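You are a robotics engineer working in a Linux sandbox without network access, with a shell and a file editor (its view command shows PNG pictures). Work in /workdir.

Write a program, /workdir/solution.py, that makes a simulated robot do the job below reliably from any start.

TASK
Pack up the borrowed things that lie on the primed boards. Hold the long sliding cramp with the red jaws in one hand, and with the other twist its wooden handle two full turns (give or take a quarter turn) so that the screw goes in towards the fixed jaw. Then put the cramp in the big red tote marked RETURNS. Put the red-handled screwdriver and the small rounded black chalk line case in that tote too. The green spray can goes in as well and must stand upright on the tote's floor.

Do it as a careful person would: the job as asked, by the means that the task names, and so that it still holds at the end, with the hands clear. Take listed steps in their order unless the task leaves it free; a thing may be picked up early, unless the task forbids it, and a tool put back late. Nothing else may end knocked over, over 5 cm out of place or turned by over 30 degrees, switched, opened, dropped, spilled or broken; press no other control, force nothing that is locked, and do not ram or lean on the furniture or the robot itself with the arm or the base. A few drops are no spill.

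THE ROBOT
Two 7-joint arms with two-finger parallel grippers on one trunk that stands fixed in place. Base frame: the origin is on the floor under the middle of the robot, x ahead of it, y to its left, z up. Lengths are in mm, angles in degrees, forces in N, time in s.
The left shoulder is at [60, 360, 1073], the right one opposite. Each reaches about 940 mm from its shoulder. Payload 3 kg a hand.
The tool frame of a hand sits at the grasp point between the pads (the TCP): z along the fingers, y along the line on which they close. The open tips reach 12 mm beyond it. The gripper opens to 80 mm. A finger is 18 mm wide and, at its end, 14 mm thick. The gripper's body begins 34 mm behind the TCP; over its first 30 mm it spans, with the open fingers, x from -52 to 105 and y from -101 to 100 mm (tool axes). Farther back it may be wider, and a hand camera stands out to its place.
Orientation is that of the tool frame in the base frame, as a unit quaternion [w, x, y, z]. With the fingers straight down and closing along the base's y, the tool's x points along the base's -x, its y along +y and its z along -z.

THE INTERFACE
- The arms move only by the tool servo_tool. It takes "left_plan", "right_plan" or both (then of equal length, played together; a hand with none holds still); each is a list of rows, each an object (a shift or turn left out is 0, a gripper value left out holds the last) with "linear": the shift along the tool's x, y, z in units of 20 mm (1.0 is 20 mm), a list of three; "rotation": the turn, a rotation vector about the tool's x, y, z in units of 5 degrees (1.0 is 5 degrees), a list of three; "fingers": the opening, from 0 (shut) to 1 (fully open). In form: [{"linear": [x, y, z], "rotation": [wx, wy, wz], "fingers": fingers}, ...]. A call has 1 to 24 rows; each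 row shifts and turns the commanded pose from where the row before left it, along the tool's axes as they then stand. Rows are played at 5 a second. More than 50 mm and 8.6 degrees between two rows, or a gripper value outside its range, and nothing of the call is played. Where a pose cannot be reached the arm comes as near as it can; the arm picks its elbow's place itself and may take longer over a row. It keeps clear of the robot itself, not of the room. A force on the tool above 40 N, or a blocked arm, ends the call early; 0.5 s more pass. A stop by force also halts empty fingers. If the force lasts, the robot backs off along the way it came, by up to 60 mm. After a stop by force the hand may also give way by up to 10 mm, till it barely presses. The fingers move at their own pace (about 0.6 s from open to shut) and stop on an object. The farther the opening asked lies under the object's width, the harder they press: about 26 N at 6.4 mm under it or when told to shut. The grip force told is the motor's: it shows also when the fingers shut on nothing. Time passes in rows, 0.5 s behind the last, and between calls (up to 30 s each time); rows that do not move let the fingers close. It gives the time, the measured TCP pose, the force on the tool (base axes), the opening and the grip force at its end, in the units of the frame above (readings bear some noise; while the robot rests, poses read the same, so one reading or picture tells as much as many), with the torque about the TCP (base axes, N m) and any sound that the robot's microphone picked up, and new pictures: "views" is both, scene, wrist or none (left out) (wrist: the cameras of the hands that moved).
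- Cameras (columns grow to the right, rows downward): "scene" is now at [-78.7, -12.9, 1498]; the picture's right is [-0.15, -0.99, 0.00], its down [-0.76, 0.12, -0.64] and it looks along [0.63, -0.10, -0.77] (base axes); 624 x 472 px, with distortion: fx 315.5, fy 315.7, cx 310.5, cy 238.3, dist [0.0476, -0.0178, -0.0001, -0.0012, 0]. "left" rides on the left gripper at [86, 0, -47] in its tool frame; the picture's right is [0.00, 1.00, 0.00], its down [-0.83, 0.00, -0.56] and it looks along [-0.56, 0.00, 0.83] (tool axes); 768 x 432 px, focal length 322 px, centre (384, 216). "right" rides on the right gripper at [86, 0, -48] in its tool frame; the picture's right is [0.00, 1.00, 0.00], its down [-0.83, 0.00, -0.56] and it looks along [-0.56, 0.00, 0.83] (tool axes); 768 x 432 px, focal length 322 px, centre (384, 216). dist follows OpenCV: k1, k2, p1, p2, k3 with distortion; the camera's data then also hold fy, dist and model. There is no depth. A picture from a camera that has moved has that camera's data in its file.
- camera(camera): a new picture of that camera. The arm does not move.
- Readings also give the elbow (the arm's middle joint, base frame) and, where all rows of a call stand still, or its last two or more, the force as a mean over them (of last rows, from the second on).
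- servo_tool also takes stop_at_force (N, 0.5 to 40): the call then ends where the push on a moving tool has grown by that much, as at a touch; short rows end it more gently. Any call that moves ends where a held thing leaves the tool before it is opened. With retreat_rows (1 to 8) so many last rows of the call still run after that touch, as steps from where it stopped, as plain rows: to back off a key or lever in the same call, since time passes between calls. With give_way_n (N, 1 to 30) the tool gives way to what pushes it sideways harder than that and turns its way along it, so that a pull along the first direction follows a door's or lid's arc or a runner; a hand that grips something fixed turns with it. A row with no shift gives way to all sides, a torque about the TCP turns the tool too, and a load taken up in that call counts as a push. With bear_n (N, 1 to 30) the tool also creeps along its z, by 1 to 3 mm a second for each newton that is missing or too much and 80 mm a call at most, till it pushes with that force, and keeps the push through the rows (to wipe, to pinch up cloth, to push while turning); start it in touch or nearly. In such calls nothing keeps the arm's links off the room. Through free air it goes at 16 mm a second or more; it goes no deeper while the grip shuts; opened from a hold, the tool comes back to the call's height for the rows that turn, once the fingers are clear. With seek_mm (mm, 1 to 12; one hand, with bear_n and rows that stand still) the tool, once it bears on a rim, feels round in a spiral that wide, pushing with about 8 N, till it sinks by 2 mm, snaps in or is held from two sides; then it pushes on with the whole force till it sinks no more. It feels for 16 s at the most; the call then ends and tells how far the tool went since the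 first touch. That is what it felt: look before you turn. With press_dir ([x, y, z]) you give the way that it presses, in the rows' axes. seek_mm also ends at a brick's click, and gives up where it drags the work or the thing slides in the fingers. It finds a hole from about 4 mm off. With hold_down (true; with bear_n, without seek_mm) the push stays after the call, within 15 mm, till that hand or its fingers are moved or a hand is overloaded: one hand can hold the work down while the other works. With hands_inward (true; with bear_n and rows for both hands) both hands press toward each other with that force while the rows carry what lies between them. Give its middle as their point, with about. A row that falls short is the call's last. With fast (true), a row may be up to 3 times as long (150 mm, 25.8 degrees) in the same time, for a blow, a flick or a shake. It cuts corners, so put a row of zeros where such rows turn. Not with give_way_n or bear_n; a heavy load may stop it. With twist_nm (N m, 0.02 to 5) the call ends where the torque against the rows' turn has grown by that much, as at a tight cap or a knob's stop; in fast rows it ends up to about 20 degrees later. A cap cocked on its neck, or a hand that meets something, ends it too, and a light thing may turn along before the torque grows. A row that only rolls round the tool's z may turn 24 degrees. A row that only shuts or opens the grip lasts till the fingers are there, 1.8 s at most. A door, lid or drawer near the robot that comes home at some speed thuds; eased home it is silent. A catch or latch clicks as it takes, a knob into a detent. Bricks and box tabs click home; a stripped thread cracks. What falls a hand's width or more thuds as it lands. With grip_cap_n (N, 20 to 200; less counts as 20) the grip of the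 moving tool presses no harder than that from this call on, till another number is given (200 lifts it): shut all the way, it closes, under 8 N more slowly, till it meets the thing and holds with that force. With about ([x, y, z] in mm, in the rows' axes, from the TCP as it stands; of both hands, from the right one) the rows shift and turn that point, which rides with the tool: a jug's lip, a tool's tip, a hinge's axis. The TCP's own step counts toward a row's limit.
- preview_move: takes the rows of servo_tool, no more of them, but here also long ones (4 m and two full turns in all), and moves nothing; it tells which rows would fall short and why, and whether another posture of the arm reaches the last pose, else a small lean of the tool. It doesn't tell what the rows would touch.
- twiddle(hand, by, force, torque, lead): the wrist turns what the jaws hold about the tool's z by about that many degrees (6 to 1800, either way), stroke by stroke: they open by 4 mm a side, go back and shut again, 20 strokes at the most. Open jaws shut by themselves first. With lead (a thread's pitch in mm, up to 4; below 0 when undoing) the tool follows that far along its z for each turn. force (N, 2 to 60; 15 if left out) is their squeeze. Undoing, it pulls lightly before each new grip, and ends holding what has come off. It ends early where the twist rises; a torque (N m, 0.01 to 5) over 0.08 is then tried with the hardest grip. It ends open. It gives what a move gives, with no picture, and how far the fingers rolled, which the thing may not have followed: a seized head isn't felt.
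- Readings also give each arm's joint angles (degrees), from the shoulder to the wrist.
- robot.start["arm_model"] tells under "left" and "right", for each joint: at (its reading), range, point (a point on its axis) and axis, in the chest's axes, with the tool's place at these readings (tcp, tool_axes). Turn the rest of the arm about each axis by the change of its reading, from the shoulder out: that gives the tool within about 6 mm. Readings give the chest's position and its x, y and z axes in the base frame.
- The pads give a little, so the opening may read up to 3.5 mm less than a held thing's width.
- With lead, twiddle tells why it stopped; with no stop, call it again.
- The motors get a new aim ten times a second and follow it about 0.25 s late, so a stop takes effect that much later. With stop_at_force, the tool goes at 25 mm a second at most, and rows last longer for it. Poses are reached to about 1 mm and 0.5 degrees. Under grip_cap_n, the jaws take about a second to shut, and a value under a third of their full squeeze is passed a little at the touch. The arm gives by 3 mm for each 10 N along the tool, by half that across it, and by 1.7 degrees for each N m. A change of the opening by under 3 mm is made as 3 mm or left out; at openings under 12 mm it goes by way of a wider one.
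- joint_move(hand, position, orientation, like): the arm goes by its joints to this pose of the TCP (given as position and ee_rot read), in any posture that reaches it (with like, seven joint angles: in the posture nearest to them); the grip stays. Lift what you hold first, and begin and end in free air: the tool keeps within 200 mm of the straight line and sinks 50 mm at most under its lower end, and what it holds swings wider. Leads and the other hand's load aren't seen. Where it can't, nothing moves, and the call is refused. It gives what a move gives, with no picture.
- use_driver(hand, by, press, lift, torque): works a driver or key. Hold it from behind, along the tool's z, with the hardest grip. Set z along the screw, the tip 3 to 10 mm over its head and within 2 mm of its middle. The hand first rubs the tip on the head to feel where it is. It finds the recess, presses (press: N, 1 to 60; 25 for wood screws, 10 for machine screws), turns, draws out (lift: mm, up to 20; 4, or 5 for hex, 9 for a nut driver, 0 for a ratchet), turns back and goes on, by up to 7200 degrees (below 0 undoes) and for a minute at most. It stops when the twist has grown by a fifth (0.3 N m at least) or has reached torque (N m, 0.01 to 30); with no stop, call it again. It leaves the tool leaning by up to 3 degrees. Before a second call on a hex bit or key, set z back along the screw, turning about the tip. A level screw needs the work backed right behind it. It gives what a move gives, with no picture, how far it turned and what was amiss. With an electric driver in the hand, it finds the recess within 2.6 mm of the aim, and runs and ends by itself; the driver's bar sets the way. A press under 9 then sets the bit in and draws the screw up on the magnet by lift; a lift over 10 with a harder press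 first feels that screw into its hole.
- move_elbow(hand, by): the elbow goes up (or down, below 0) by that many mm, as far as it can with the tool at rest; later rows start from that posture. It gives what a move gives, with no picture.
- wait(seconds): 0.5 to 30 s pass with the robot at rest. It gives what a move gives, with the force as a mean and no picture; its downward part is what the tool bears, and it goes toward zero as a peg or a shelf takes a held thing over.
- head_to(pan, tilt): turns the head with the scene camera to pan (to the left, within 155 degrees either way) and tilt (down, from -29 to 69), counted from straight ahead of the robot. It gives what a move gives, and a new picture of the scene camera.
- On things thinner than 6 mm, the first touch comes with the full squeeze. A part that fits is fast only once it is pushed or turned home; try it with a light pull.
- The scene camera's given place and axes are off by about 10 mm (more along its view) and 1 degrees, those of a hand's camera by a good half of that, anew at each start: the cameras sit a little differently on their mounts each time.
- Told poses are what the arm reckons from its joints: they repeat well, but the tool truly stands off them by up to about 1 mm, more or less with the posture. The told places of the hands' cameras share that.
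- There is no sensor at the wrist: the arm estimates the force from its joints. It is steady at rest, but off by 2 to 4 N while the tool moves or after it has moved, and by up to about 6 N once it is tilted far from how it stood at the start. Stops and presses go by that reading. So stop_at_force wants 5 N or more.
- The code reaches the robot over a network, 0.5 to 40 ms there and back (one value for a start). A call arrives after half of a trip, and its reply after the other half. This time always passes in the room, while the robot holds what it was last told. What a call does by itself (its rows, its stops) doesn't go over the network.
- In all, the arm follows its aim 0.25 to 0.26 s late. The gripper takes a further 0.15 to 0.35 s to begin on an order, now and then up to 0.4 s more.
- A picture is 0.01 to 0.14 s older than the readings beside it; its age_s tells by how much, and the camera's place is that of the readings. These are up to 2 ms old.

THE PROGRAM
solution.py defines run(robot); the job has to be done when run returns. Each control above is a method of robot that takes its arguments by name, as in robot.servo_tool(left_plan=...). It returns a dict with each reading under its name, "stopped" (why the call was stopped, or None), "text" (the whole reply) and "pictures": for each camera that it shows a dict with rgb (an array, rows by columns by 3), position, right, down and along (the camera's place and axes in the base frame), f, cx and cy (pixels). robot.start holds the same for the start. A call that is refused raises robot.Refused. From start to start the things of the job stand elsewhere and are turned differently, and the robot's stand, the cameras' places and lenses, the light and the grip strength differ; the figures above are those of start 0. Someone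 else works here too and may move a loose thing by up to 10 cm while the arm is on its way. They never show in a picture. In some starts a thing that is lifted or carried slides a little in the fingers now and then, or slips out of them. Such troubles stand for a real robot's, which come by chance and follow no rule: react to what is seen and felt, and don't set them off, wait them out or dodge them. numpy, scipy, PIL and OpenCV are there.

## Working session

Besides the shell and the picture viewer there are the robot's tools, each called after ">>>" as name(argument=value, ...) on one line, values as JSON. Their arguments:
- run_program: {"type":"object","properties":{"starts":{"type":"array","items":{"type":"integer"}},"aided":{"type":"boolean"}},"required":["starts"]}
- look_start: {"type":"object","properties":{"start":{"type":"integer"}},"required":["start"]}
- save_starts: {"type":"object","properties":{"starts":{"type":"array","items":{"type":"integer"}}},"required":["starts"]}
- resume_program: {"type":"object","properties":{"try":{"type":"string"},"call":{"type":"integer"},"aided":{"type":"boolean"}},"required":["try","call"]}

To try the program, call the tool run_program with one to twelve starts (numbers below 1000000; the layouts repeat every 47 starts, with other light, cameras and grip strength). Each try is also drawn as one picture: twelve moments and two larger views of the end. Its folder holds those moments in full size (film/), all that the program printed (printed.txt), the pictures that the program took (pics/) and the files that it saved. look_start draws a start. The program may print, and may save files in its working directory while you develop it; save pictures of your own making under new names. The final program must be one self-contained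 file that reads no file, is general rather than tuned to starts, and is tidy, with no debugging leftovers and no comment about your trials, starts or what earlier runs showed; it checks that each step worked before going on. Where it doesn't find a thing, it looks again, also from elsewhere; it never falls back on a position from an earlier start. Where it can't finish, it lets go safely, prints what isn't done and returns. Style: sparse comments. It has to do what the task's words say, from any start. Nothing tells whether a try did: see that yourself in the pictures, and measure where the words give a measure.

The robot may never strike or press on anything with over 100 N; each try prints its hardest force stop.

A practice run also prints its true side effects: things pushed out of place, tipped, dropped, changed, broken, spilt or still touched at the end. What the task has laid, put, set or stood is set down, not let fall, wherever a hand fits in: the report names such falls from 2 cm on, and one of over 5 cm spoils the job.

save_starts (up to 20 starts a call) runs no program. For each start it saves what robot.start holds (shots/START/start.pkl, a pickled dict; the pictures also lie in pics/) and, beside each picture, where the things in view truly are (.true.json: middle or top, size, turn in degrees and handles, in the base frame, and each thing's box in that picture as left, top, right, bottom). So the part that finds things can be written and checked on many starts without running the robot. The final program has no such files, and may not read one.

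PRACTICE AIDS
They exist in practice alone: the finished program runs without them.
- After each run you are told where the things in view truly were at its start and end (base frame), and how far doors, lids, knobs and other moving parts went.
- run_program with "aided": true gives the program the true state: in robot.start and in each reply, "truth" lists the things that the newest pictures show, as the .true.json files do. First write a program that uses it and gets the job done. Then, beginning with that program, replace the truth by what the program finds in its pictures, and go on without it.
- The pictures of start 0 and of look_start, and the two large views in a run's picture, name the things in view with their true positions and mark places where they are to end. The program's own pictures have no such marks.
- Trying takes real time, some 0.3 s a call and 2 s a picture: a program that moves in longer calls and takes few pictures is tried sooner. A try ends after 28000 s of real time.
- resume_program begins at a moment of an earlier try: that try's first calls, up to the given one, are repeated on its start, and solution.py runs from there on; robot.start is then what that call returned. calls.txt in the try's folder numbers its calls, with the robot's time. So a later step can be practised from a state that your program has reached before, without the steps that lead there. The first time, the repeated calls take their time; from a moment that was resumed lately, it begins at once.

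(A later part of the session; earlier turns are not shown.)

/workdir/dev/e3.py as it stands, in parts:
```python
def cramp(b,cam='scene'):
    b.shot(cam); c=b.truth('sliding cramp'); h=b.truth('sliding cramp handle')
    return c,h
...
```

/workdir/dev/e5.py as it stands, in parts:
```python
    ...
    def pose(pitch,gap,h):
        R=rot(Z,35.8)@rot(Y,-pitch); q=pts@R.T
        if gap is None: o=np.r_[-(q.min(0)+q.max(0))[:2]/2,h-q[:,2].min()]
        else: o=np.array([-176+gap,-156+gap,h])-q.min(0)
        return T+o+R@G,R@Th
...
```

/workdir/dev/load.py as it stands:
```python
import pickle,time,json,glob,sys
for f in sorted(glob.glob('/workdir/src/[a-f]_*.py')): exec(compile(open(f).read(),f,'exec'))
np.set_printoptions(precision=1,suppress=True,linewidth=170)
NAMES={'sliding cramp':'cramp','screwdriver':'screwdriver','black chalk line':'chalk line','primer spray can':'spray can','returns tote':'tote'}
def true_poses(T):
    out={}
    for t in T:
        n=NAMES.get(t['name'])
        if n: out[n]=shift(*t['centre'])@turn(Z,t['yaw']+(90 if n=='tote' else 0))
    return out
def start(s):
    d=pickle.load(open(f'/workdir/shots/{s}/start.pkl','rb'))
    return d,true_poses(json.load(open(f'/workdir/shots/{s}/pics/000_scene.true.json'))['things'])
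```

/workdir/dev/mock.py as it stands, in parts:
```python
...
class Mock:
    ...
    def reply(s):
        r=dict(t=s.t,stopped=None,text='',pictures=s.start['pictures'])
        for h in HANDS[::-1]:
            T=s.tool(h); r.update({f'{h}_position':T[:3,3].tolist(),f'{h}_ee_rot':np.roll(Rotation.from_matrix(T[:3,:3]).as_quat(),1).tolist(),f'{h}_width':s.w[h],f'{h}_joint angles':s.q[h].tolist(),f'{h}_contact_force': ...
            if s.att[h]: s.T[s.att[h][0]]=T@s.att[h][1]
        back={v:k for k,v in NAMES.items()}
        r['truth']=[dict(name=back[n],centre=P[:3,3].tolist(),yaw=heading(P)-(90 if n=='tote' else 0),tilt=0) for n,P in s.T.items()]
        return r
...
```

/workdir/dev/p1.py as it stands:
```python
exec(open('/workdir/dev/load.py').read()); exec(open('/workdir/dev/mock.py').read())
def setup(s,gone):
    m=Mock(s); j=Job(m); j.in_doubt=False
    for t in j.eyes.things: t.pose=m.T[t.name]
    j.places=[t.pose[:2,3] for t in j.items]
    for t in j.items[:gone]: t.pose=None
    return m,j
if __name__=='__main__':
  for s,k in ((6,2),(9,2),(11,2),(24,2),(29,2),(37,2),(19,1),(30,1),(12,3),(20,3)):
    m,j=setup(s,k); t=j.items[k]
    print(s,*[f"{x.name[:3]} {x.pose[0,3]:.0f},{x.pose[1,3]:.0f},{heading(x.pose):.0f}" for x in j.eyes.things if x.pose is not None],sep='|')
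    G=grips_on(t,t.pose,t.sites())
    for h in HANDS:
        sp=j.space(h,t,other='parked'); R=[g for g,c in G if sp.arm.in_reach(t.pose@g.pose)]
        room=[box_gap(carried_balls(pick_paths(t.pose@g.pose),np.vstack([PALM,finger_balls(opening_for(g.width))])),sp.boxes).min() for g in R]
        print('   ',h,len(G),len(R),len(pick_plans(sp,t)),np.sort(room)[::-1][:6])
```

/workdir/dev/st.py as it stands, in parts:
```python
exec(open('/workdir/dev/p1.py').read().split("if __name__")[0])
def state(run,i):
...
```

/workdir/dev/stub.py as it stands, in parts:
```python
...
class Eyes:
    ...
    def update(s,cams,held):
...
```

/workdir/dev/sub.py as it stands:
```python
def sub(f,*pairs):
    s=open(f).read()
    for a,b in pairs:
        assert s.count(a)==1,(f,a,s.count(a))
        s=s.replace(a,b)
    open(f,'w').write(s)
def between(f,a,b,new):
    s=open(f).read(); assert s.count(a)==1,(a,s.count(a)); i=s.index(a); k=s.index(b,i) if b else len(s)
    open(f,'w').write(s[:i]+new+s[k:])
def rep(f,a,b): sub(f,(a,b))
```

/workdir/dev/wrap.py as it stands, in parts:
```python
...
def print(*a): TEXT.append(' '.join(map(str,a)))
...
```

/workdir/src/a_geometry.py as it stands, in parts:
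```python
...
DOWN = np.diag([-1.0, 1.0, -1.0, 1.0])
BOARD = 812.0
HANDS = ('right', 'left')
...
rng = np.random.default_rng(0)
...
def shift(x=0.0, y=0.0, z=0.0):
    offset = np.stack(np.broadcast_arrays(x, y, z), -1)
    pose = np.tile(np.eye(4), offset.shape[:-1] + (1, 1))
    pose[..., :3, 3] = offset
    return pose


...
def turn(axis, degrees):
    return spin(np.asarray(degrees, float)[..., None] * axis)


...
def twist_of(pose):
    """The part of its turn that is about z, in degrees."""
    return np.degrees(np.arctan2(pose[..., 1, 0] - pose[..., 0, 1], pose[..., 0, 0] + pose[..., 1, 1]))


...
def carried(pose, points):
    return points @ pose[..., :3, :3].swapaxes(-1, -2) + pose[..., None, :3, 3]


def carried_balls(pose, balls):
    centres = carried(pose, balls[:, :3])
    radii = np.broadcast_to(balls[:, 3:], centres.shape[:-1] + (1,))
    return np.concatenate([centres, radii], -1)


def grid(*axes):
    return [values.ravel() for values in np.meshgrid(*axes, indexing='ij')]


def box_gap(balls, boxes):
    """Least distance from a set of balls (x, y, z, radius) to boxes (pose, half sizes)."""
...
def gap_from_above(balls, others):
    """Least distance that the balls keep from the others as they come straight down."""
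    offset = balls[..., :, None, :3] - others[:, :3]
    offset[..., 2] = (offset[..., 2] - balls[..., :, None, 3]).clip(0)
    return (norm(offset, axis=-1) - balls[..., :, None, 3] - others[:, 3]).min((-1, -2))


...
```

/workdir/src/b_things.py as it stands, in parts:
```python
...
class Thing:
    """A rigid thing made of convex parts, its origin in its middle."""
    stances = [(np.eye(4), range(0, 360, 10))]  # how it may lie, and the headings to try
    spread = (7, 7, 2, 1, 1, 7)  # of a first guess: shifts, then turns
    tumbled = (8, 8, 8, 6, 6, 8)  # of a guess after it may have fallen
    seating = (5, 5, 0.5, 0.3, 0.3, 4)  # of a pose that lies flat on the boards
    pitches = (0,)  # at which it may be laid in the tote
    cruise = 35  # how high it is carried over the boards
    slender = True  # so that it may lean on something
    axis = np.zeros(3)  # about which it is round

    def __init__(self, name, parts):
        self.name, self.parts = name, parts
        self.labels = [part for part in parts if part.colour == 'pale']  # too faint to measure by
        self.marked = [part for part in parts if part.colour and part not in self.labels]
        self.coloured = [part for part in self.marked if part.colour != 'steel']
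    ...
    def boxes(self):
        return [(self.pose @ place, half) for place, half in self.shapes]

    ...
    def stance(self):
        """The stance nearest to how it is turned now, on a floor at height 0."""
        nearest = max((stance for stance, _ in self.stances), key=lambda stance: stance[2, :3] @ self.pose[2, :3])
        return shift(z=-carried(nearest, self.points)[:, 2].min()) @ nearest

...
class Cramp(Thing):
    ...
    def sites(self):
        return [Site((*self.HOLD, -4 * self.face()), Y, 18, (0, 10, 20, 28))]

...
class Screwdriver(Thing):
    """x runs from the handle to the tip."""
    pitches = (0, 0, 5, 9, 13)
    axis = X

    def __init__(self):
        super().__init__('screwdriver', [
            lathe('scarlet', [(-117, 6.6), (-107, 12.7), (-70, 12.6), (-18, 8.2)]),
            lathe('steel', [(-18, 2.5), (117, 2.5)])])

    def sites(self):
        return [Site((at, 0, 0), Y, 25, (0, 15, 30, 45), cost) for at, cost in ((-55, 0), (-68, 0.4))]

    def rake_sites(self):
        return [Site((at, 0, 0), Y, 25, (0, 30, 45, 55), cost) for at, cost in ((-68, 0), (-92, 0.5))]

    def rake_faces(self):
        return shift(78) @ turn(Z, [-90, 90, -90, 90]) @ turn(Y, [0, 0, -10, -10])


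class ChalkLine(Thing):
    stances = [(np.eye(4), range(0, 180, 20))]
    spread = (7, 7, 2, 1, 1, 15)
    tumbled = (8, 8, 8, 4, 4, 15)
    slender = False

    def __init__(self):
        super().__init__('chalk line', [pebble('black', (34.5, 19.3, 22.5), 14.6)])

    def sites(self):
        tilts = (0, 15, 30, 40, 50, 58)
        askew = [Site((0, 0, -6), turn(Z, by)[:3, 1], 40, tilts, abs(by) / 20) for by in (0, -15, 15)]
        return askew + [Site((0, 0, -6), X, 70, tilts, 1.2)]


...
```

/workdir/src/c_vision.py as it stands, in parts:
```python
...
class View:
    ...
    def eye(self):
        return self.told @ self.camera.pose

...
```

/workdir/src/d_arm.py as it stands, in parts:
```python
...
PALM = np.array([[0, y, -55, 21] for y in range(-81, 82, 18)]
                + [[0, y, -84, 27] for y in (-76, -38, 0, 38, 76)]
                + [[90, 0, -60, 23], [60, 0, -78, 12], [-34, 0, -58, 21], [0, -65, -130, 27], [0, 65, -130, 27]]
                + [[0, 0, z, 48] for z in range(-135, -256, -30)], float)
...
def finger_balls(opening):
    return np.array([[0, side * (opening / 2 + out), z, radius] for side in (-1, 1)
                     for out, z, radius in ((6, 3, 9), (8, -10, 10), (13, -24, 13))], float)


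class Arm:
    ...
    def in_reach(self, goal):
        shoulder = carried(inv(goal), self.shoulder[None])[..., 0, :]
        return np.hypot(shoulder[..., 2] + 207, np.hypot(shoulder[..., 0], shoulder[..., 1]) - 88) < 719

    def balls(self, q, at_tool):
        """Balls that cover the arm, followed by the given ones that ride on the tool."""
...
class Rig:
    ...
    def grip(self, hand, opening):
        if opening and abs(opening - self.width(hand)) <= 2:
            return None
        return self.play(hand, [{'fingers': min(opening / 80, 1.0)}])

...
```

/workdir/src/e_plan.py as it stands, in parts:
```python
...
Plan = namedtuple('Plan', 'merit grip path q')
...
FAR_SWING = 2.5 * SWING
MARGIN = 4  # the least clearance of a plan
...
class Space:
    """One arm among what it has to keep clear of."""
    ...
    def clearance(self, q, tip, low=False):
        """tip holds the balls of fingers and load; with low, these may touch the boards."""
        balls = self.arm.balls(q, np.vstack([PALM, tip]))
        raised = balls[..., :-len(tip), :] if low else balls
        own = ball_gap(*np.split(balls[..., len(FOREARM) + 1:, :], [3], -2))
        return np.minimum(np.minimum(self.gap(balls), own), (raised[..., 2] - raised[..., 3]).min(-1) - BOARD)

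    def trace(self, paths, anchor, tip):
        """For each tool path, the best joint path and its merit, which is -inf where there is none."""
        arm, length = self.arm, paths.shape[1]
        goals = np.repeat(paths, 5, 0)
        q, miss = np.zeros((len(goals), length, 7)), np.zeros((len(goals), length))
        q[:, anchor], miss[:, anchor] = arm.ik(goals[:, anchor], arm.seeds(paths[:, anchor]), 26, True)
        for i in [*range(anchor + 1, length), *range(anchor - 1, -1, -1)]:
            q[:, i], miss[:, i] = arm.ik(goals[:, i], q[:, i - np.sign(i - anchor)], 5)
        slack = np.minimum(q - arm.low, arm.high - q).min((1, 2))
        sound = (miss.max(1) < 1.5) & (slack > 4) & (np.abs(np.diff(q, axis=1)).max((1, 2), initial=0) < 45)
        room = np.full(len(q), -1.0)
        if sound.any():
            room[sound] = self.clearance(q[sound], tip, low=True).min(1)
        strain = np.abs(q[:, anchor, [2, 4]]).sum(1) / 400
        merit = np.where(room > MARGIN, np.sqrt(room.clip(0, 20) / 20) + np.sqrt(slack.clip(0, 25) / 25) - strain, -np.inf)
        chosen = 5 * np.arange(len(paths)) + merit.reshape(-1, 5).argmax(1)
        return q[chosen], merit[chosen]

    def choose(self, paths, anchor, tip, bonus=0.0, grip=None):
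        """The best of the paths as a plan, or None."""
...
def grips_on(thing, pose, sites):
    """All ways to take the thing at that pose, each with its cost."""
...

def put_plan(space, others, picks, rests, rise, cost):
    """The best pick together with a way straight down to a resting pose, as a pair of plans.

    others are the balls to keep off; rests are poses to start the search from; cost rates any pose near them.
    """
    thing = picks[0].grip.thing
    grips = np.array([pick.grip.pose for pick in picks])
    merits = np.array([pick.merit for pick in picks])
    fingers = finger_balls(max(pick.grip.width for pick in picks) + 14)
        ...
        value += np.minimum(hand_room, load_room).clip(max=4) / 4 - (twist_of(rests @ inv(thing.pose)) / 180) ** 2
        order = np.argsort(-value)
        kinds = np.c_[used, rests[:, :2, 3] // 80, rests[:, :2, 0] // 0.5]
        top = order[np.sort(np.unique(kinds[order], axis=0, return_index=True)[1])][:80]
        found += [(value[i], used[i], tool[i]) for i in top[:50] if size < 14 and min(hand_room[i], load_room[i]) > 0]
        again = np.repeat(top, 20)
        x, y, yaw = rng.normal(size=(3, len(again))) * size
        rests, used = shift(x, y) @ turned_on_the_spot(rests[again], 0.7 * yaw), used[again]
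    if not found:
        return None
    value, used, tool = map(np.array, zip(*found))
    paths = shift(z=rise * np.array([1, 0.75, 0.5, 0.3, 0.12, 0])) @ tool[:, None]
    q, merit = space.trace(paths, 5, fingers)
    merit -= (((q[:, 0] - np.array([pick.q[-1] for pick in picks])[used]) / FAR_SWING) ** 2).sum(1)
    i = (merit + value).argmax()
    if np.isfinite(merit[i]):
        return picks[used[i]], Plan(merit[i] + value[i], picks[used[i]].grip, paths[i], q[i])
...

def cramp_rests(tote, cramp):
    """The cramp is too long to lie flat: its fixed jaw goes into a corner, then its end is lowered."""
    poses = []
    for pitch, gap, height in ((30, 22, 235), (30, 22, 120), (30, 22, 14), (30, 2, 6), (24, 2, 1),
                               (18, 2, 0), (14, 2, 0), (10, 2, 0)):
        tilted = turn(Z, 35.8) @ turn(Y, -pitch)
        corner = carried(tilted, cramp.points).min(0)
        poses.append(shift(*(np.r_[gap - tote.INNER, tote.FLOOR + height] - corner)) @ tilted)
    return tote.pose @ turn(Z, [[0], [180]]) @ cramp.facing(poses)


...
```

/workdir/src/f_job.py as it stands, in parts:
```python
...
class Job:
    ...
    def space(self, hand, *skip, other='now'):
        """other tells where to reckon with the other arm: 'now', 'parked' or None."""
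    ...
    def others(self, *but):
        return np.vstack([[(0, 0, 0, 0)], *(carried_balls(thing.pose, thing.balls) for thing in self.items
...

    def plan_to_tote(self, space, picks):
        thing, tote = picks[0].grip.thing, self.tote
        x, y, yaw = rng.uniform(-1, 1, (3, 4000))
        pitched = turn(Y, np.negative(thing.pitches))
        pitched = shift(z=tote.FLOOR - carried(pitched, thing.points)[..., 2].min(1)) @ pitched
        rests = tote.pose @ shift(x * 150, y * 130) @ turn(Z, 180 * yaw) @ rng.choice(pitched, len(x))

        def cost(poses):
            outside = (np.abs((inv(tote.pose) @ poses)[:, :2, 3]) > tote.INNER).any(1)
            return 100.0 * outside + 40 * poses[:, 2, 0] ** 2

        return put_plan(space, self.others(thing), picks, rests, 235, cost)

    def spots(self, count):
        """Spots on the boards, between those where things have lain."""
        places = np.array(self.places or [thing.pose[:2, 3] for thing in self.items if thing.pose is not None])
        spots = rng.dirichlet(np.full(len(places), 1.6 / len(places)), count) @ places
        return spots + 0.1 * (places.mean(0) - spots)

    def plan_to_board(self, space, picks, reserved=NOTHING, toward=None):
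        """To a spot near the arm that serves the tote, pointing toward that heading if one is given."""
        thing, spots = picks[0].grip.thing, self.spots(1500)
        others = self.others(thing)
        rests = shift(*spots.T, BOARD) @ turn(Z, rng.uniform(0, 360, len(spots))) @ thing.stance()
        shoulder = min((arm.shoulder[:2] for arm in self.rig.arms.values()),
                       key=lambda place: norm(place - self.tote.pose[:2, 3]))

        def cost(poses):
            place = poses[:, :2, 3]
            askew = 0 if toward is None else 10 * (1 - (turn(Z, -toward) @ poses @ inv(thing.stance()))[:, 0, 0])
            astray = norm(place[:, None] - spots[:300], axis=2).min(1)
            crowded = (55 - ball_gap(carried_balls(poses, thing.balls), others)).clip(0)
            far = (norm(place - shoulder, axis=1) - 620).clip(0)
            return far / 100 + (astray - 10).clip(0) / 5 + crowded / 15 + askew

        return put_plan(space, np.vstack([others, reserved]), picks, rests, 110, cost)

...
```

```bash
cd /workdir; export OMP_NUM_THREADS=1 OPENBLAS_NUM_THREADS=1; cat > dev/tb.py <<'E'
exec(open('/workdir/dev/p1.py').read().split("if __name__")[0])
def scene(tx,ty,which):
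    m,j=setup(12,4); j.tote.pose=shift(tx,ty,912)
    j.cramp.pose=np.eye(4)
    j.cramp.pose=j.tote.pose@turn(Z,180*which)@shift(18,1,-42)@turn(Z,36)@turn(Y,-12.5)
    for h in HANDS: m.q[h]=j.rig.arms[h].parked
    j.rig.state.update(m.reply()); j.packed=[j.cramp]
    return m,j
def allpicks(t):
    t.pose=shift(500,300,BOARD+t.height)
    return [Plan(2-c,g,None,[np.array([0,30,0,90,0,110,0.])]) for g,c in grips_on(t,t.pose,t.sites())]
def room(sp,plan):
    tip=finger_balls(plan.grip.width+14)
    return box_gap(carried_balls(plan.path,np.vstack([PALM,tip])),sp.boxes).min(), sp.clearance(plan.q,tip,True).min()
TOTES=[(680,-510),(680,-310),(680,-260),(680,-210),(680,-160),(680,-110),(680,-10),(730,-260),(730,-210),(730,-160)]
if __name__=='__main__':
  for tx,ty in TOTES:
    for which in (0,1):
        m,j=scene(tx,ty,which); out=[]
        g=grips_on(j.cramp,shift(400,200,822),j.cramp.sites())
        P=j.cramp.pose; sp=j.space('right',j.cramp,other='parked')
        best_c=max([getattr(sp.choose(np.repeat((cramp_rests(j.tote,j.cramp)@gg.pose)[which:which+1],3,0),4,finger_balls(32)),'merit',-9) for gg,c in g])
        for t in (j.driver,j.chalk):
            picks=allpicks(t)
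            for h in HANDS:
                sp=j.space(h,t,other='parked'); r=j.plan_to_tote(sp,picks)
                out.append(f"{h[0]}:--------------" if not r else f"{h[0]}:{r[1].merit:4.1f} {room(sp,r[1])[0]:2.0f},{room(sp,r[1])[1]:2.0f} t{np.degrees(np.arccos(-r[1].path[-1,2,2])):2.0f}")
            t.pose=None
        print(tx,ty,(36,-144)[which],f'{best_c:.1f}',*out,sep=' | ',flush=True)
E
time python dev/tb.py
```

```text
680 | -510 | 36 | 1.9 | r:-------------- | l:-------------- | r: 5.0 13,13 t 0 | l:--------------
680 | -510 | -144 | 2.0 | r: 3.8 11,11 t 0 | l:-------------- | r: 4.7 10,10 t 0 | l:--------------
680 | -310 | 36 | 1.9 | r:-------------- | l:-------------- | r: 5.1 12,12 t15 | l:--------------
680 | -310 | -144 | 1.9 | r: 3.1 16,16 t 2 | l:-------------- | r: 5.1 15,15 t15 | l:--------------
680 | -260 | 36 | 1.9 | r:-------------- | l:-------------- | r: 5.5 14,14 t40 | l:--------------
680 | -260 | -144 | 1.9 | r: 4.1 11,11 t 5 | l:-------------- | r: 4.8 14,14 t 0 | l:--------------
680 | -210 | 36 | 1.9 | r: 2.1  8, 7 t17 | l:-------------- | r: 5.5 12,12 t30 | l:--------------
680 | -210 | -144 | 2.0 | r: 3.5 10,10 t 0 | l:-------------- | r: 4.9 14,11 t 0 | l:--------------
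680 | -160 | 36 | 2.0 | r:-------------- | l:-------------- | r: 5.1 13,13 t40 | l: 2.3  9, 9 t30
680 | -160 | -144 | 1.6 | r: 2.0  8, 8 t 6 | l:-------------- | r: 5.2 15,15 t15 | l:--------------
680 | -110 | 36 | 2.0 | r:-------------- | l:-------------- | r: 5.7 15,15 t30 | l: 4.7 15,11 t30
680 | -110 | -144 | 1.6 | r: 3.6 13,13 t 9 | l:-------------- | r: 5.1 12,12 t 0 | l: 2.9 11, 8 t30
680 | -10 | 36 | 2.0 | r:-------------- | l:-------------- | r: 5.7 17,17 t40 | l: 4.5 12, 9 t30
680 | -10 | -144 | -9.0 | r:-------------- | l:-------------- | r: 4.9 13,13 t15 | l: 4.3 12,12 t15
730 | -260 | 36 | 2.0 | r:-------------- | l:-------------- | r: 5.5 15,15 t40 | l:--------------
730 | -260 | -144 | 1.4 | r: 4.0 12,12 t10 | l:-------------- | r: 4.5 12,12 t 0 | l:--------------
730 | -210 | 36 | 2.0 | r:-------------- | l:-------------- | r: 4.7 16,16 t30 | l:--------------
730 | -210 | -144 | 1.5 | r:-------------- | l:-------------- | r: 5.2 16,16 t15 | l:--------------
730 | -160 | 36 | 2.0 | r:-------------- | l:-------------- | r: 5.0 16,16 t30 | l:--------------
730 | -160 | -144 | -9.0 | r: 3.8 12,12 t10 | l:-------------- | r: 4.8 13,13 t 0 | l:--------------
real	1m42.622s
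user	1m1.617s
sys	0m40.905s
```

```bash
cd /workdir; export OMP_NUM_THREADS=1 OPENBLAS_NUM_THREADS=1 MALLOC_MMAP_THRESHOLD_=2000000000 MALLOC_TRIM_THRESHOLD_=2000000000; cp -r src src_bak7; cat > dev/tb2.py <<'E'
exec(open('/workdir/dev/tb.py').read().split("if __name__=='__main__':\n  for tx")[0])
def plan(j,space,picks,pitches,rolls,N=4000):
    thing,tote=picks[0].grip.thing,j.tote
    x,y,yaw=rng.uniform(-1,1,(3,N))
    p,r=grid(pitches,rolls)
    pitched=turn(Y,-p)@turn(X,r)
    pitched=shift(z=tote.FLOOR-carried(pitched,thing.points)[...,2].min(1)+np.abs(r)*0.4)@pitched
    rests=tote.pose@shift(x*150,y*130)@turn(Z,180*yaw)@rng.choice(pitched,len(x))
    def cost(poses):
        outside=(np.abs((inv(tote.pose)@poses)[:,:2,3])>tote.INNER).any(1)
        return 100.0*outside+CP*poses[:,2,0]**2+CR*poses[:,2,1]**2
    return put_plan(space,j.others(thing),picks,rests,235,cost)
CP,CR=10,5
for tx,ty in [(680,-510),(680,-260),(680,-210),(680,-110),(680,-10),(730,-210)]:
    for which in (0,1):
        m,j=scene(tx,ty,which); out=[]
        t=j.driver; picks=allpicks(t)
        for pitches,rolls in (((0,0,5,9,13),(0,-8,8,-16,16)),((0,6,12,18,24,30),(0,)),((0,6,12,18,24,30),(0,-8,8,-16,16))):
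            for h in HANDS:
                if h=='left' and ty<-200: continue
                sp=j.space(h,t,other='parked'); r=plan(j,sp,picks,pitches,rolls)
                if r: P=r[1].path[-1]@inv(r[1].grip.pose)
                out.append(f"{h[0]}:----------------------" if not r else f"{h[0]}:{r[1].merit:4.1f} {room(sp,r[1])[0]:2.0f},{room(sp,r[1])[1]:2.0f} t{np.degrees(np.arccos(-r[1].path[-1,2,2])):2.0f} p{np.degrees(P[2,0]):2.0f} r{np.degrees(P[2,1]):3.0f}")
        print(tx,ty,(' 36','144')[which],*out,sep=' | ',flush=True)
E
time python dev/tb2.py
```

```text
680 | -510 |  36 | r: 2.0  8, 8 t 8 p13 r -8 | r: 2.9  9, 9 t12 p18 r  0 | r: 3.4 10,10 t25 p 6 r  8
680 | -510 | 144 | r: 4.4 12,12 t10 p 9 r  8 | r: 4.6 16,16 t 3 p12 r -0 | r: 4.1 14,14 t 8 p18 r  8
680 | -260 |  36 | r:---------------------- | r: 2.8  9, 7 t18 p12 r -0 | r: 2.1  9, 9 t 9 p23 r  7
680 | -260 | 144 | r: 4.4 12,12 t 5 p 5 r -0 | r: 4.3 16,16 t 3 p18 r -0 | r: 3.3  8, 8 t19 p12 r  8
680 | -210 |  36 | r:---------------------- | r: 3.7  9, 6 t18 p12 r  0 | r: 3.9 10,10 t14 p18 r  8
680 | -210 | 144 | r: 4.3 12,12 t 6 p 9 r  0 | r: 3.0 10,10 t 3 p18 r -0 | r: 4.4 12,12 t17 p 0 r -8
680 | -110 |  36 | r:---------------------- | l:---------------------- | r: 3.7 11,11 t12 p18 r -0 | l: 1.9  9, 9 t 9 p23 r  0 | r: 2.5  8, 8 t 3 p18 r  0 | l: 3.2 18,18 t15 p23 r-14
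680 | -110 | 144 | r: 3.1  9, 9 t19 p 5 r-16 | l:---------------------- | r: 4.4 17,17 t 3 p18 r  0 | l: 2.4 10,10 t 6 p23 r -0 | r: 2.8 14, 8 t16 p18 r 15 | l: 1.2  9, 9 t12 p23 r -7
680 | -10 |  36 | r:---------------------- | l:---------------------- | r: 3.4 10,10 t 3 p18 r -0 | l: 2.4 12,12 tnan p29 r  0 | r: 3.1 19,19 t12 p23 r  7 | l: 3.1 14,10 t 9 p23 r -7
680 | -10 | 144 | r: 3.7 15,15 t 2 p13 r  0 | l: 2.3  9, 9 t15 p13 r  8 | r: 4.0 15,15 t 3 p12 r  0 | l: 1.5 17,16 t15 p29 r  0 | r: 2.3 12,12 t14 p29 r 14 | l: 2.3 12,12 t 9 p23 r -7
730 | -210 |  36 | r:---------------------- | r: 3.5 11,11 t 3 p18 r  0 | r: 2.5 19,18 t15 p29 r  0
730 | -210 | 144 | r: 2.6  8, 8 t13 p 5 r  8 | r: 2.8 10,10 t12 p18 r -0 | r: 2.6 10,10 t16 p18 r 15/workdir/dev/tb2.py:23: RuntimeWarning: invalid value encountered in arccos
  out.append(f"{h[0]}:----------------------" if not r else f"{h[0]}:{r[1].merit:4.1f} {room(sp,r[1])[0]:2.0f},{room(sp,r[1])[1]:2.0f} t{np.degrees(np.arccos(-r[1].path[-1,2,2])):2.0f} p{np.degrees(P[2,0]):2.0f} r{np.degrees(P[2,1]):3.0f}")

real	0m47.372s
user	0m45.328s
sys	0m2.008s
```

```bash
cd /workdir; cat > env.sh <<'E'
export OMP_NUM_THREADS=1 OPENBLAS_NUM_THREADS=1 MALLOC_MMAP_THRESHOLD_=2000000000 MALLOC_TRIM_THRESHOLD_=2000000000
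E
. ./env.sh; cat > dev/tb3.py <<'E'
exec(open('/workdir/dev/tb.py').read().split("if __name__=='__main__':\n  for tx")[0])
m,j=scene(680,-210,0); t=j.driver; tote=j.tote; sp=j.space('right',t,other='parked'); others=j.others(t)
H=np.vstack([PALM,finger_balls(39)])
def ev(P,maxp,maxr,ats):
    P[:,3]=P[:,3].clip(0,maxp); P[:,4]=P[:,4].clip(-maxr,maxr); P[:,5]=P[:,5].clip(-45,45); P[:,6]=P[:,6].clip(*ats)
    x,y,yaw,p,r,tilt,at,flip=P.T
    o=turn(Z,yaw)@turn(Y,-p)@turn(X,r)
    z=tote.FLOOR-carried(o,t.balls[:,:3])[...,2].min(1)+12+np.abs(r)*.4
    z=tote.FLOOR+12.5+107*np.sin(np.radians(p))+np.abs(r)*.4
    rest=tote.pose@shift(x,y,z)@o
    tool=rest@shift(at,0,1)@turn(Z,flip)@turn(Y,tilt)@DOWN
    hand=carried_balls(tool,H); load=carried_balls(rest,t.balls)
    h=np.minimum(box_gap(hand,sp.boxes),(hand[:,:len(PALM),2]-hand[:,:len(PALM),3]).min(1)-816)
    l=np.minimum(box_gap(load,sp.boxes),gap_from_above(load,others))
    return np.minimum(h,l*2+8)+.01*(h+l),tool,h,l
for maxp,maxr,ats in ((0,0,(-68,-55)),(0,16,(-68,-55)),(0,16,(-95,-35)),(13,0,(-68,-55)),(13,16,(-68,-55)),(25,0,(-68,-55)),(25,16,(-68,-55)),(25,0,(-95,-35))):
    N=30000
    P=np.c_[rng.uniform((-150,-130,-180,0,-20,-45,-95),(150,130,180,30,20,45,-35),(N,7)),rng.choice([0,180],N)]
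    for size in (15,10,7,5,3,2,1,0):
        v,tool,h,l=ev(P,maxp,maxr,ats); order=np.argsort(-v)
        kinds=np.c_[P[:,7],(P[:,2]%360)//30,(tool[:,:2,3]-tote.pose[:2,3])//200]
        top=order[np.sort(np.unique(kinds[order],axis=0,return_index=True)[1])][:60]
        if not size: break
        P=np.repeat(P[top],60,0); n=rng.normal(size=P.shape)*size*(1,1,.7,.4,.4,.7,.7,0); n[::60]=0; P+=n
    print('pitch',maxp,'roll',maxr,ats)
    seen=[]
    for i in top:
        if any(abs((P[i,2]-P[k,2]+180)%360-180)<25 and norm(tool[i,:2,3]-tool[k,:2,3])<60 and P[i,7]==P[k,7] for k in seen): continue
        seen.append(i)
        if len(seen)>7 or v[i]<6: break
        ok=[]
        for sgn in (0,180):
          for hand in HANDS:
            s2=Space(j.rig.arms[hand],tote.boxes(),np.array([[0,0,0,0.]])); T=tote.pose@turn(Z,sgn)@inv(tote.pose)@tool[i]
            pl=s2.choose(np.repeat((shift(z=235*np.array([1,.75,.5,.3,.12,0]))@T)[None],3,0),5,finger_balls(39)); ok.append(hand[0] if pl else '-')
        print(f'   h{h[i]:.0f} l{l[i]:.0f} tcp',(tool[i,:2,3]-tote.pose[:2,3]).round(),'yaw,p,r,tilt,at,flip',P[i,2:].round(),''.join(ok))
E
time python dev/tb3.py
```

```text
pitch 0 roll 0 (-68, -55)
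   h12 l9 tcp [-115.   26.] yaw,p,r,tilt,at,flip [ 21.   0.   0.  -4. -68. 180.] --r-
   h11 l5 tcp [ 56. -93.] yaw,p,r,tilt,at,flip [ 54.   0.   0. -22. -58. 180.] r---
   h7 l1 tcp [ -49. -102.] yaw,p,r,tilt,at,flip [ 57.   0.   0. -25. -56. 180.] r---
   h10 l-1 tcp [-24. -70.] yaw,p,r,tilt,at,flip [-88.   0.   0.   8. -59.   0.] r-r-
   h8 l-1 tcp [-66.  69.] yaw,p,r,tilt,at,flip [102.   0.   0.   2. -63.   0.] --r-
   h7 l-1 tcp [-86.  36.] yaw,p,r,tilt,at,flip [-159.    0.    0.    6.  -60.    0.] --r-
pitch 0 roll 16 (-68, -55)
   h17 l10 tcp [-111.   25.] yaw,p,r,tilt,at,flip [ 22.   0. -10.  -8. -59. 180.] --r-
   h10 l12 tcp [ 28. -68.] yaw,p,r,tilt,at,flip [ 39.   0.  13.  22. -55.   0.] r---
   h8 l2 tcp [-35.  93.] yaw,p,r,tilt,at,flip [-122.    0.   16.  -20.  -55.  180.] --r-
   h8 l0 tcp [ 70. -80.] yaw,p,r,tilt,at,flip [ 54.   0.   3.  -7. -61. 180.] r---
   h7 l1 tcp [-49.  60.] yaw,p,r,tilt,at,flip [ 31.   0.  -9. -20. -68.   0.] --r-
   h7 l-1 tcp [ 30. -75.] yaw,p,r,tilt,at,flip [-92.   0.   8.   6. -55.   0.] r-r-
   h7 l-1 tcp [ 15. -24.] yaw,p,r,tilt,at,flip [ -6.   0.  16.  -4. -65.   0.] r-r-
pitch 0 roll 16 (-95, -35)
   h17 l11 tcp [-114.   27.] yaw,p,r,tilt,at,flip [ 22.   0.  -7. -11. -81. 180.] --r-
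   h14 l3 tcp [ -9. -39.] yaw,p,r,tilt,at,flip [-34.   0.  16.  -5. -82.   0.] --r-
   h12 l7 tcp [-47.  65.] yaw,p,r,tilt,at,flip [-131.    0.   16.  -11.  -60.  180.] ----
   h11 l2 tcp [-64.  52.] yaw,p,r,tilt,at,flip [-134.    0.   12.    6.  -41.    0.] --r-
   h11 l4 tcp [  72. -105.] yaw,p,r,tilt,at,flip [ 59.   0. -12. -20. -65. 180.] ----
   h7 l2 tcp [ 41. -44.] yaw,p,r,tilt,at,flip [-148.    0.  -12.   -2.  -58.  180.] r---
   h7 l0 tcp [-76.  43.] yaw,p,r,tilt,at,flip [ 33.   0.  -7.  10. -90.   0.] ----
pitch 13 roll 0 (-68, -55)
   h19 l6 tcp [-113.   33.] yaw,p,r,tilt,at,flip [ 22.  13.   0. -22. -55. 180.] --r-
   h11 l2 tcp [  1. -55.] yaw,p,r,tilt,at,flip [-144.   13.    0.  -14.  -56.  180.] r-r-
   h10 l1 tcp [ -43. -104.] yaw,p,r,tilt,at,flip [ 58.  13.   0. -41. -57. 180.] r---
   h9 l7 tcp [-74.  50.] yaw,p,r,tilt,at,flip [ 35.  13.   0.  18. -55.   0.] --r-
   h9 l1 tcp [ -7. -59.] yaw,p,r,tilt,at,flip [ 30.  13.   0.  20. -55.   0.] r-r-
   h11 l-1 tcp [-23. -62.] yaw,p,r,tilt,at,flip [-92.   3.   0.  12. -68.   0.] r-r-
   h7 l0 tcp [-73.  49.] yaw,p,r,tilt,at,flip [-127.   13.    0.   22.  -57.    0.] --r-
pitch 13 roll 16 (-68, -55)
   h18 l17 tcp [-45.  70.] yaw,p,r,tilt,at,flip [-120.   13.   14.  -14.  -55.  180.] --r-
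   h18 l19 tcp [-99.  41.] yaw,p,r,tilt,at,flip [ 23.  13.  -1. -11. -68. 180.] --r-
   h14 l3 tcp [ -69. -103.] yaw,p,r,tilt,at,flip [119.  13.  15. -39. -64. 180.] --r-
   h13 l3 tcp [  2. -46.] yaw,p,r,tilt,at,flip [-36.  13.  14.   2. -68.   0.] --r-
   h11 l2 tcp [ 38. -59.] yaw,p,r,tilt,at,flip [ 38.  11.  13.  24. -59.   0.] r---
   h11 l1 tcp [ 13. -53.] yaw,p,r,tilt,at,flip [-36.   7.  15.  10. -55. 180.] --r-
   h11 l2 tcp [ 22. -29.] yaw,p,r,tilt,at,flip [181.  13. -10. -21. -56. 180.] r-r-
pitch 25 roll 0 (-68, -55)
   h26 l9 tcp [-37. -76.] yaw,p,r,tilt,at,flip [102.  25.   0. -25. -55. 180.] r-r-
   h24 l9 tcp [ -4. -62.] yaw,p,r,tilt,at,flip [ 70.  25.   0. -17. -55. 180.] r-r-
   h24 l9 tcp [ 26. -65.] yaw,p,r,tilt,at,flip [106.  25.   0. -18. -55. 180.] r---
   h22 l7 tcp [-55.  78.] yaw,p,r,tilt,at,flip [-70.  25.   0. -23. -55. 180.] --r-
   h21 l7 tcp [-100.   24.] yaw,p,r,tilt,at,flip [-21.  25.   0. -25. -55. 180.] --r-
   h21 l20 tcp [-105.   35.] yaw,p,r,tilt,at,flip [ 24.  25.   0. -31. -58. 180.] --r-
   h20 l6 tcp [-80.  53.] yaw,p,r,tilt,at,flip [-48.  25.   0.  34. -57.   0.] r-r-
pitch 25 roll 16 (-68, -55)
   h33 l12 tcp [-25. -68.] yaw,p,r,tilt,at,flip [116.  25. -15. -28. -55. 180.] --r-
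   h26 l10 tcp [ 14. -59.] yaw,p,r,tilt,at,flip [ 90.  25.  14. -16. -55. 180.] r---
   h25 l9 tcp [-36.  82.] yaw,p,r,tilt,at,flip [-77.  25.  15. -26. -55. 180.] --r-
   h25 l11 tcp [-100.   16.] yaw,p,r,tilt,at,flip [-22.  25. -16. -28. -55. 180.] r-r-
   h25 l8 tcp [ -4. -43.] yaw,p,r,tilt,at,flip [145.  25. -16.  35. -56.   0.] --r-
   h23 l20 tcp [-98.  44.] yaw,p,r,tilt,at,flip [  4.  25.  13. -23. -55. 180.] --r-
   h22 l11 tcp [ -6. -46.] yaw,p,r,tilt,at,flip [150.  25. -16. -44. -55. 180.] --r-
pitch 25 roll 0 (-95, -35)
   h32 l12 tcp [ -4. -60.] yaw,p,r,tilt,at,flip [ 94.  25.   0. -19. -35. 180.] r-r-
   h27 l11 tcp [-94.  30.] yaw,p,r,tilt,at,flip [-21.  25.   0. -25. -35. 180.] --r-
   h27 l10 tcp [-56.  67.] yaw,p,r,tilt,at,flip [-61.  25.   0. -27. -35. 180.] r-r-
   h27 l15 tcp [-50. -75.] yaw,p,r,tilt,at,flip [120.  25.   0. -34. -35. 180.] --r-
   h26 l9 tcp [-71.  46.] yaw,p,r,tilt,at,flip [-47.  25.   0.  33. -35.   0.] r-r-
   h23 l11 tcp [ -0. -56.] yaw,p,r,tilt,at,flip [ 59.  25.   0. -17. -36. 180.] r-r-
   h22 l11 tcp [-100.   34.] yaw,p,r,tilt,at,flip [ 28.  25.   0. -32. -38. 180.] rlr-
real	1m53.299s
user	0m59.222s
sys	0m53.957s
```

```bash
cd /workdir; . ./env.sh; cat > /tmp/e1.py <<'E'
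exec(open('/workdir/dev/sub.py').read())
B,P,J='/workdir/src/b_things.py','/workdir/src/e_plan.py','/workdir/src/f_job.py'
rep(B,"    pitches = (0,)  # at which it may be laid in the tote\n","    slants = (0,), (0,)  # the pitches and rolls at which it may be set down\n")
rep(B,"    pitches = (0, 0, 5, 9, 13)\n","    slants = (0, 5, 10, 14, 18, 22), (0, -12, 12)  # its shaft may have to rest on the cramp\n")
rep(B,"""    tumbled = (8, 8, 8, 4, 4, 15)
""","""    tumbled = (8, 8, 8, 4, 4, 15)
    slants = (0, -10, 10, -22, 22), (0,)
""")
between(P,"def put_plan(","    if not found:",'''def put_plan(space, others, picks, places, stance, rise, cost):
    """The best pick together with a way straight down to a resting pose, as a pair of plans.

    others are the balls to keep off; the search starts from places on the floor; cost rates any pose near them.
    """
    thing = picks[0].grip.thing
    grips = np.array([pick.grip.pose for pick in picks])
    merits = np.array([pick.merit for pick in picks])
    fingers = finger_balls(max(pick.grip.width for pick in picks) + 14)
    pitch, roll = grid(*thing.slants)
    poises = turn(Y, -pitch) @ turn(X, roll) @ stance
    poises = shift(z=-carried(poises, thing.points)[..., 2].min(1)) @ poises
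    awkward = np.abs(pitch) / 14 + np.abs(roll) / 24
    used, poised = rng.integers((len(picks), len(poises)), size=(len(places), 2)).T
    found = []
    for size in (16, 10, 6, 3, 0):
        tool = places @ poises[poised] @ grips[used]
        hand_room = box_gap(carried_balls(tool, np.vstack([PALM, fingers])), space.boxes) - 2 * MARGIN
        keep = space.arm.in_reach(tool @ shift(z=3)) & (hand_room > -40)
        places, used, poised, tool, hand_room = (values[keep] for values in (places, used, poised, tool, hand_room))
        if not keep.any():
            break
        rests = places @ poises[poised]
        load = carried_balls(rests, thing.balls)
        load_room = np.minimum(box_gap(load, space.boxes), gap_from_above(load, others)) - MARGIN
        room = np.minimum(hand_room, load_room)
        value = np.minimum(hand_room, 20) / 16 + np.minimum(load_room, 30) / 30 + np.minimum(room, 4) / 3
        value += merits[used] - cost(rests) - awkward[poised] - (twist_of(rests @ inv(thing.pose)) / 180) ** 2
        order = np.argsort(-value)
        kinds = np.c_[used, tool[:, :2, 3] // 100, places[:, :2, 0] // 0.5]
        top = order[np.sort(np.unique(kinds[order], axis=0, return_index=True)[1])][:160]
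        found += [(value[i], used[i], tool[i]) for i in top if size < 6 and room[i] > 0]
        again = np.repeat(top, 14)
        x, y, yaw = rng.normal(size=(3, len(again))) * size * (np.arange(len(again)) % 14 > 1)
        places, used = places[again] @ shift(x, y) @ turn(Z, 0.7 * yaw), used[again]
        poised = np.where(np.arange(len(again)) % 2, rng.integers(len(poises), size=len(again)), poised[again])
''')
between(J,"        x, y, yaw = rng.uniform(-1, 1, (3, 4000))","    def spots(",'''        x, y, yaw = rng.uniform(-1, 1, (3, 8000))
        places = tote.pose @ shift(x * 150, y * 130, tote.FLOOR) @ turn(Z, 180 * yaw)

        def cost(poses):
            return 100.0 * (np.abs((inv(tote.pose) @ poses)[:, :2, 3]) > tote.INNER).any(1)

        return put_plan(space, self.others(thing), picks, places, np.eye(4), 235, cost)

''')
rep(J,"        rests = shift(*spots.T, BOARD) @ turn(Z, rng.uniform(0, 360, len(spots))) @ thing.stance()\n","        places = shift(*spots.T, BOARD) @ turn(Z, rng.uniform(0, 360, len(spots)))\n")
rep(J,"picks, rests, 110, cost)","picks, places, thing.stance(), 110, cost)")
E
python /tmp/e1.py; cat > dev/tb2.py <<'E'
exec(open('/workdir/dev/tb.py').read().split("if __name__=='__main__':\n  for tx")[0])
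for tx,ty in [(680,-510),(680,-260),(680,-210),(680,-110),(680,-10),(730,-210)]:
    for which in (0,1):
        m,j=scene(tx,ty,which); out=[]
        for t in (j.driver,j.driver,j.chalk):
            picks=allpicks(t)
            for h in HANDS:
                if h=='left' and ty<-200: continue
                t0=time.time(); sp=j.space(h,t,other='parked'); r=j.plan_to_tote(sp,picks)
                if r: P=r[1].path[-1]@inv(r[1].grip.pose)
                out.append((f"{h[0]}:----------------------" if not r else f"{h[0]}:{r[1].merit:4.1f} {room(sp,r[1])[0]:2.0f},{room(sp,r[1])[1]:2.0f} t{np.degrees(np.arccos(min(1,-r[1].path[-1,2,2]))):2.0f} p{np.degrees(P[2,0]):2.0f} r{np.degrees(P[2,1]):3.0f}"))
            t.pose=None
        print(tx,ty,(' 36','144')[which],*out,f'{time.time()-t0:.1f}s',sep=' | ',flush=True)
E
time python dev/tb2.py
```

```text
680 | -510 |  36 | r: 2.8  9, 9 t23 p10 r 12 | r: 2.9 12,12 t13 p21 r 11 | r: 5.6 13,13 t30 p 0 r -0 | 1.5s
680 | -510 | 144 | r: 4.0 11,11 t 1 p14 r  0 | r: 3.6 13,13 t12 p18 r 11 | r: 5.3 14,14 t 5 p-10 r -0 | 1.4s
680 | -260 |  36 | r: 3.2  8, 8 t20 p10 r  0 | r: 2.7  9, 9 t 8 p21 r  0 | r: 5.3 14,14 t15 p 0 r  0 | 1.5s
680 | -260 | 144 | r: 3.9 12,12 t 1 p14 r  0 | r: 4.4 14,14 t 5 p10 r  0 | r: 5.8 18,18 t 0 p 0 r  0 | 1.4s
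680 | -210 |  36 | r: 2.7 13,13 t13 p21 r 11 | r: 2.9 11,11 t 7 p21 r -0 | r: 5.5 13,13 t15 p-0 r -0 | 1.5s
680 | -210 | 144 | r: 4.0 12,12 t 1 p14 r  0 | r: 4.1 13,13 t10 p 5 r  0 | r: 5.7 13,13 t 0 p 0 r  0 | 1.3s
680 | -110 |  36 | r: 3.0  9, 9 t16 p14 r  0 | l: 3.2  8, 8 t20 p10 r  0 | r: 1.9  9, 9 t 7 p21 r -0 | l: 3.0  9, 9 t12 p18 r  0 | r: 5.1 16,16 t30 p 0 r  0 | l: 4.5 16,13 t30 p-0 r  0 | 1.4s
680 | -110 | 144 | r: 4.5 12,12 t12 p 0 r-12 | l: 2.0 15,11 t 7 p21 r  0 | r: 4.3 18,18 t 3 p18 r  0 | l: 2.3 13, 7 t 7 p21 r -0 | r: 5.6 12,12 t 0 p 0 r  0 | l: 4.0  6, 6 t30 p-0 r  0 | 1.0s
680 | -10 |  36 | r: 3.7 13,13 t 8 p21 r  0 | l: 2.8 11, 4 t 8 p21 r  0 | r: 3.3 10, 8 t16 p14 r  0 | l: 2.5 10,10 t 7 p21 r  0 | r: 5.2 15,15 t40 p-10 r  0 | l: 6.2 17,17 t40 p-0 r  0 | 1.4s
680 | -10 | 144 | r: 3.3 13,13 t15 p 5 r-12 | l: 1.3  8, 8 t 7 p21 r  0 | r: 4.5 14,14 t 5 p10 r  0 | l: 0.3 14,14 t13 p21 r 11 | r: 6.0 13,13 t15 p-0 r -0 | l: 4.8 17,17 t15 p-0 r  0 | 1.3s
730 | -210 |  36 | r: 2.6 12,12 t 7 p21 r  0 | r: 2.7 12,12 t13 p21 r 11 | r: 5.5 17,17 t 5 p10 r  0 | 1.4s
730 | -210 | 144 | r: 3.0 11,11 t15 p 5 r-12 | r: 4.2 18,18 t 5 p10 r  0 | r: 5.5 16,16 t15 p 0 r  0 | 1.4s
real	1m20.227s
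user	1m17.435s
sys	0m2.713s
```

```bash
cd /workdir; . ./env.sh; cat > /tmp/e1.py <<'E'
exec(open('/workdir/dev/sub.py').read())
B,P,J='/workdir/src/b_things.py','/workdir/src/e_plan.py','/workdir/src/f_job.py'
rep(P,"    def trace(self, paths, anchor, tip):","    def trace(self, paths, anchor, tip, margin=MARGIN):")
rep(P,"        room = np.full(len(q), -1.0)\n","        room = np.full(len(q), -np.inf)\n")
rep(P,"        merit = np.where(room > MARGIN, np.sqrt(room.clip(0, 20) / 20) + np.sqrt(slack.clip(0, 25) / 25) - strain, -np.inf)\n",
"""        merit = np.sqrt(room.clip(0, 20) / 20) + np.sqrt(slack.clip(0, 25) / 25) - strain
        merit[room < margin] = -np.inf
""")
between(P,"def put_plan(","def cramp_rests",'''def put_plan(space, others, picks, places, stance, rise, cost):
    """The best pick together with a way straight down to a resting pose, as a pair of plans.

    The search starts from places on the floor and closes in on the best of each kind.
    others are the balls to keep off; cost rates any resting pose.
    """
    thing = picks[0].grip.thing
    grips, merits, lifted = map(np.array, zip(*[(pick.grip.pose, pick.merit, pick.q[-1]) for pick in picks]))
    fingers = finger_balls(max(pick.grip.width for pick in picks) + 14)
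    pitch, roll = grid(*thing.slants)
    poises = turn(Y, -pitch) @ turn(X, roll) @ stance
    poises = shift(z=-carried(poises, thing.points)[..., 2].min(1)) @ poises
    awkward = np.abs(pitch) / 14 + np.abs(roll) / 24
    used, poised = rng.integers((len(picks), len(poises)), size=(len(places), 2)).T
    for size, count, margin in ((16, 100, -50), (10, 60, -15), (6, 40, -5), (4, 25, 0), (2, 20, 2), (0, 1, MARGIN)):
        tools = places @ poises[poised] @ grips[used]
        hand_room = box_gap(carried_balls(tools, np.vstack([PALM, fingers])), space.boxes) - MARGIN
        keep = np.flatnonzero(space.arm.in_reach(tools @ shift(z=3)) & (hand_room > margin))
        rests = places[keep] @ poises[poised[keep]]
        load = carried_balls(rests, thing.balls)
        load_room = np.minimum(box_gap(load, space.boxes), gap_from_above(load, others))
        room = np.minimum(hand_room[keep], load_room)
        if not (room > margin).any():
            return None
        value = hand_room[keep].clip(max=24) / 14 + load_room.clip(max=34) / 30 + room.clip(max=8) / 3 - 3
        value += merits[used[keep]] - awkward[poised[keep]] - cost(rests) - (twist_of(rests @ inv(thing.pose)) / 180) ** 2
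        order = np.argsort(-np.where(room > margin, value, -np.inf))[:(room > margin).sum()]
        kinds = np.c_[used, tools[:, :2, 3] // 100, places[:, :2, 0] // 0.5][keep[order]]
        order = order[np.sort(np.unique(kinds, axis=0, return_index=True)[1])][:max(2 * count, 30)]
        top = keep[order]
        paths = shift(z=rise * np.array([1, 0.75, 0.5, 0.3, 0.12, 0])) @ tools[top, None]
        q, merit = space.trace(paths, 5, fingers, margin)
        merit += value[order] - (((q[:, 0] - lifted[used[top]]) / FAR_SWING) ** 2).sum(1)
        ranks = np.argsort(-merit)[:min(count, np.isfinite(merit).sum())]
        if not len(ranks):
            return None
        i, pick = ranks[0], picks[used[top[ranks[0]]]]
        again, child = grid(top[ranks], np.arange(2000 // count))
        x, y, yaw = rng.normal(size=(3, len(again))) * size * (child > 1)
        places, used = places[again] @ shift(x, y) @ turn(Z, 0.7 * yaw), used[again]
        poised = np.where(child % 2, rng.integers(len(poises), size=len(again)), poised[again])
    return pick, Plan(merit[i], pick.grip, paths[i], q[i])


''')
E
python /tmp/e1.py; time python dev/tb2.py
```

```text
680 | -510 |  36 | r: 2.0 12,12 t 7 p21 r -0 | r: 2.0  9, 9 t15 p-0 r  0 | r: 4.7 16,16 t30 p 0 r -0 | 2.3s
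680 | -510 | 144 | r: 3.6 14,14 t 5 p10 r  0 | r: 3.5 13,13 t10 p10 r  0 | r: 4.7 14,14 t 0 p 0 r  0 | 2.3s
680 | -260 |  36 | r: 2.7 13,13 t 8 p21 r  0 | r: 2.0 15,15 t13 p21 r 11 | r: 4.4 16,16 t10 p-10 r  0 | 2.3s
680 | -260 | 144 | r: 3.8 13,13 t12 p 0 r-12 | r: 3.5 13,13 t 5 p10 r -0 | r: 4.6 17,17 t 0 p 0 r  0 | 2.3s
680 | -210 |  36 | r: 2.3  8, 8 t20 p10 r  0 | r: 1.6 10,10 t12 p18 r  0 | r: 4.6 17,17 t40 p 0 r  0 | 2.3s
680 | -210 | 144 | r: 3.0 13,13 t15 p 5 r-12 | r: 3.2 14,14 t 5 p10 r  0 | r: 4.7 14,14 t15 p-0 r -0 | 2.3s
680 | -110 |  36 | r: 1.9 10,10 t 8 p21 r  0 | l: 1.1  9, 9 t16 p14 r  0 | r: 1.9 15,15 t13 p21 r 11 | l: 1.6 10, 5 t 8 p21 r  0 | r: 4.1 14, 9 t30 p-0 r  0 | l: 3.5 13,12 t30 p 0 r -0 | 2.0s
680 | -110 | 144 | r: 3.2 14,14 t 5 p10 r  0 | l: 1.2  9, 9 t 3 p18 r  0 | r: 3.3 14,14 t 5 p10 r  0 | l: 1.9 12,12 t 3 p18 r  0 | r: 4.8 14,14 t 0 p 0 r  0 | l: 2.4 19,11 t 8 p-21 r -0 | 1.9s
680 | -10 |  36 | r: 2.2 11,11 t 3 p18 r  0 | l: 2.2  8, 8 t20 p10 r  0 | r: 1.9 12,12 t 7 p21 r  0 | l: 2.3 11,11 t16 p14 r  0 | r: 5.0 16,16 t40 p-0 r  0 | l: 3.7 17,16 t40 p 0 r -0 | 2.5s
680 | -10 | 144 | r: 1.7 12,12 t 7 p21 r -0 | l: 1.4 13,13 t 7 p21 r -0 | r: 3.1 14,14 t 5 p10 r  0 | l: 1.4 12,12 t 7 p21 r  0 | r: 4.0 15,15 t 5 p-10 r -0 | l: 3.8 16,16 t15 p-0 r  0 | 2.2s
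730 | -210 |  36 | r: 2.0 12,12 t 3 p18 r  0 | r: 2.3 12,12 t 8 p21 r  0 | r: 4.6 17,17 t 5 p10 r  0 | 2.4s
730 | -210 | 144 | r: 3.3 16,16 t 5 p10 r  0 | r: 1.5 12,12 t12 p18 r-11 | r: 3.9 12, 9 t30 p-0 r  0 | 2.2s
real	2m9.398s
user	2m5.972s
sys	0m3.384s
```

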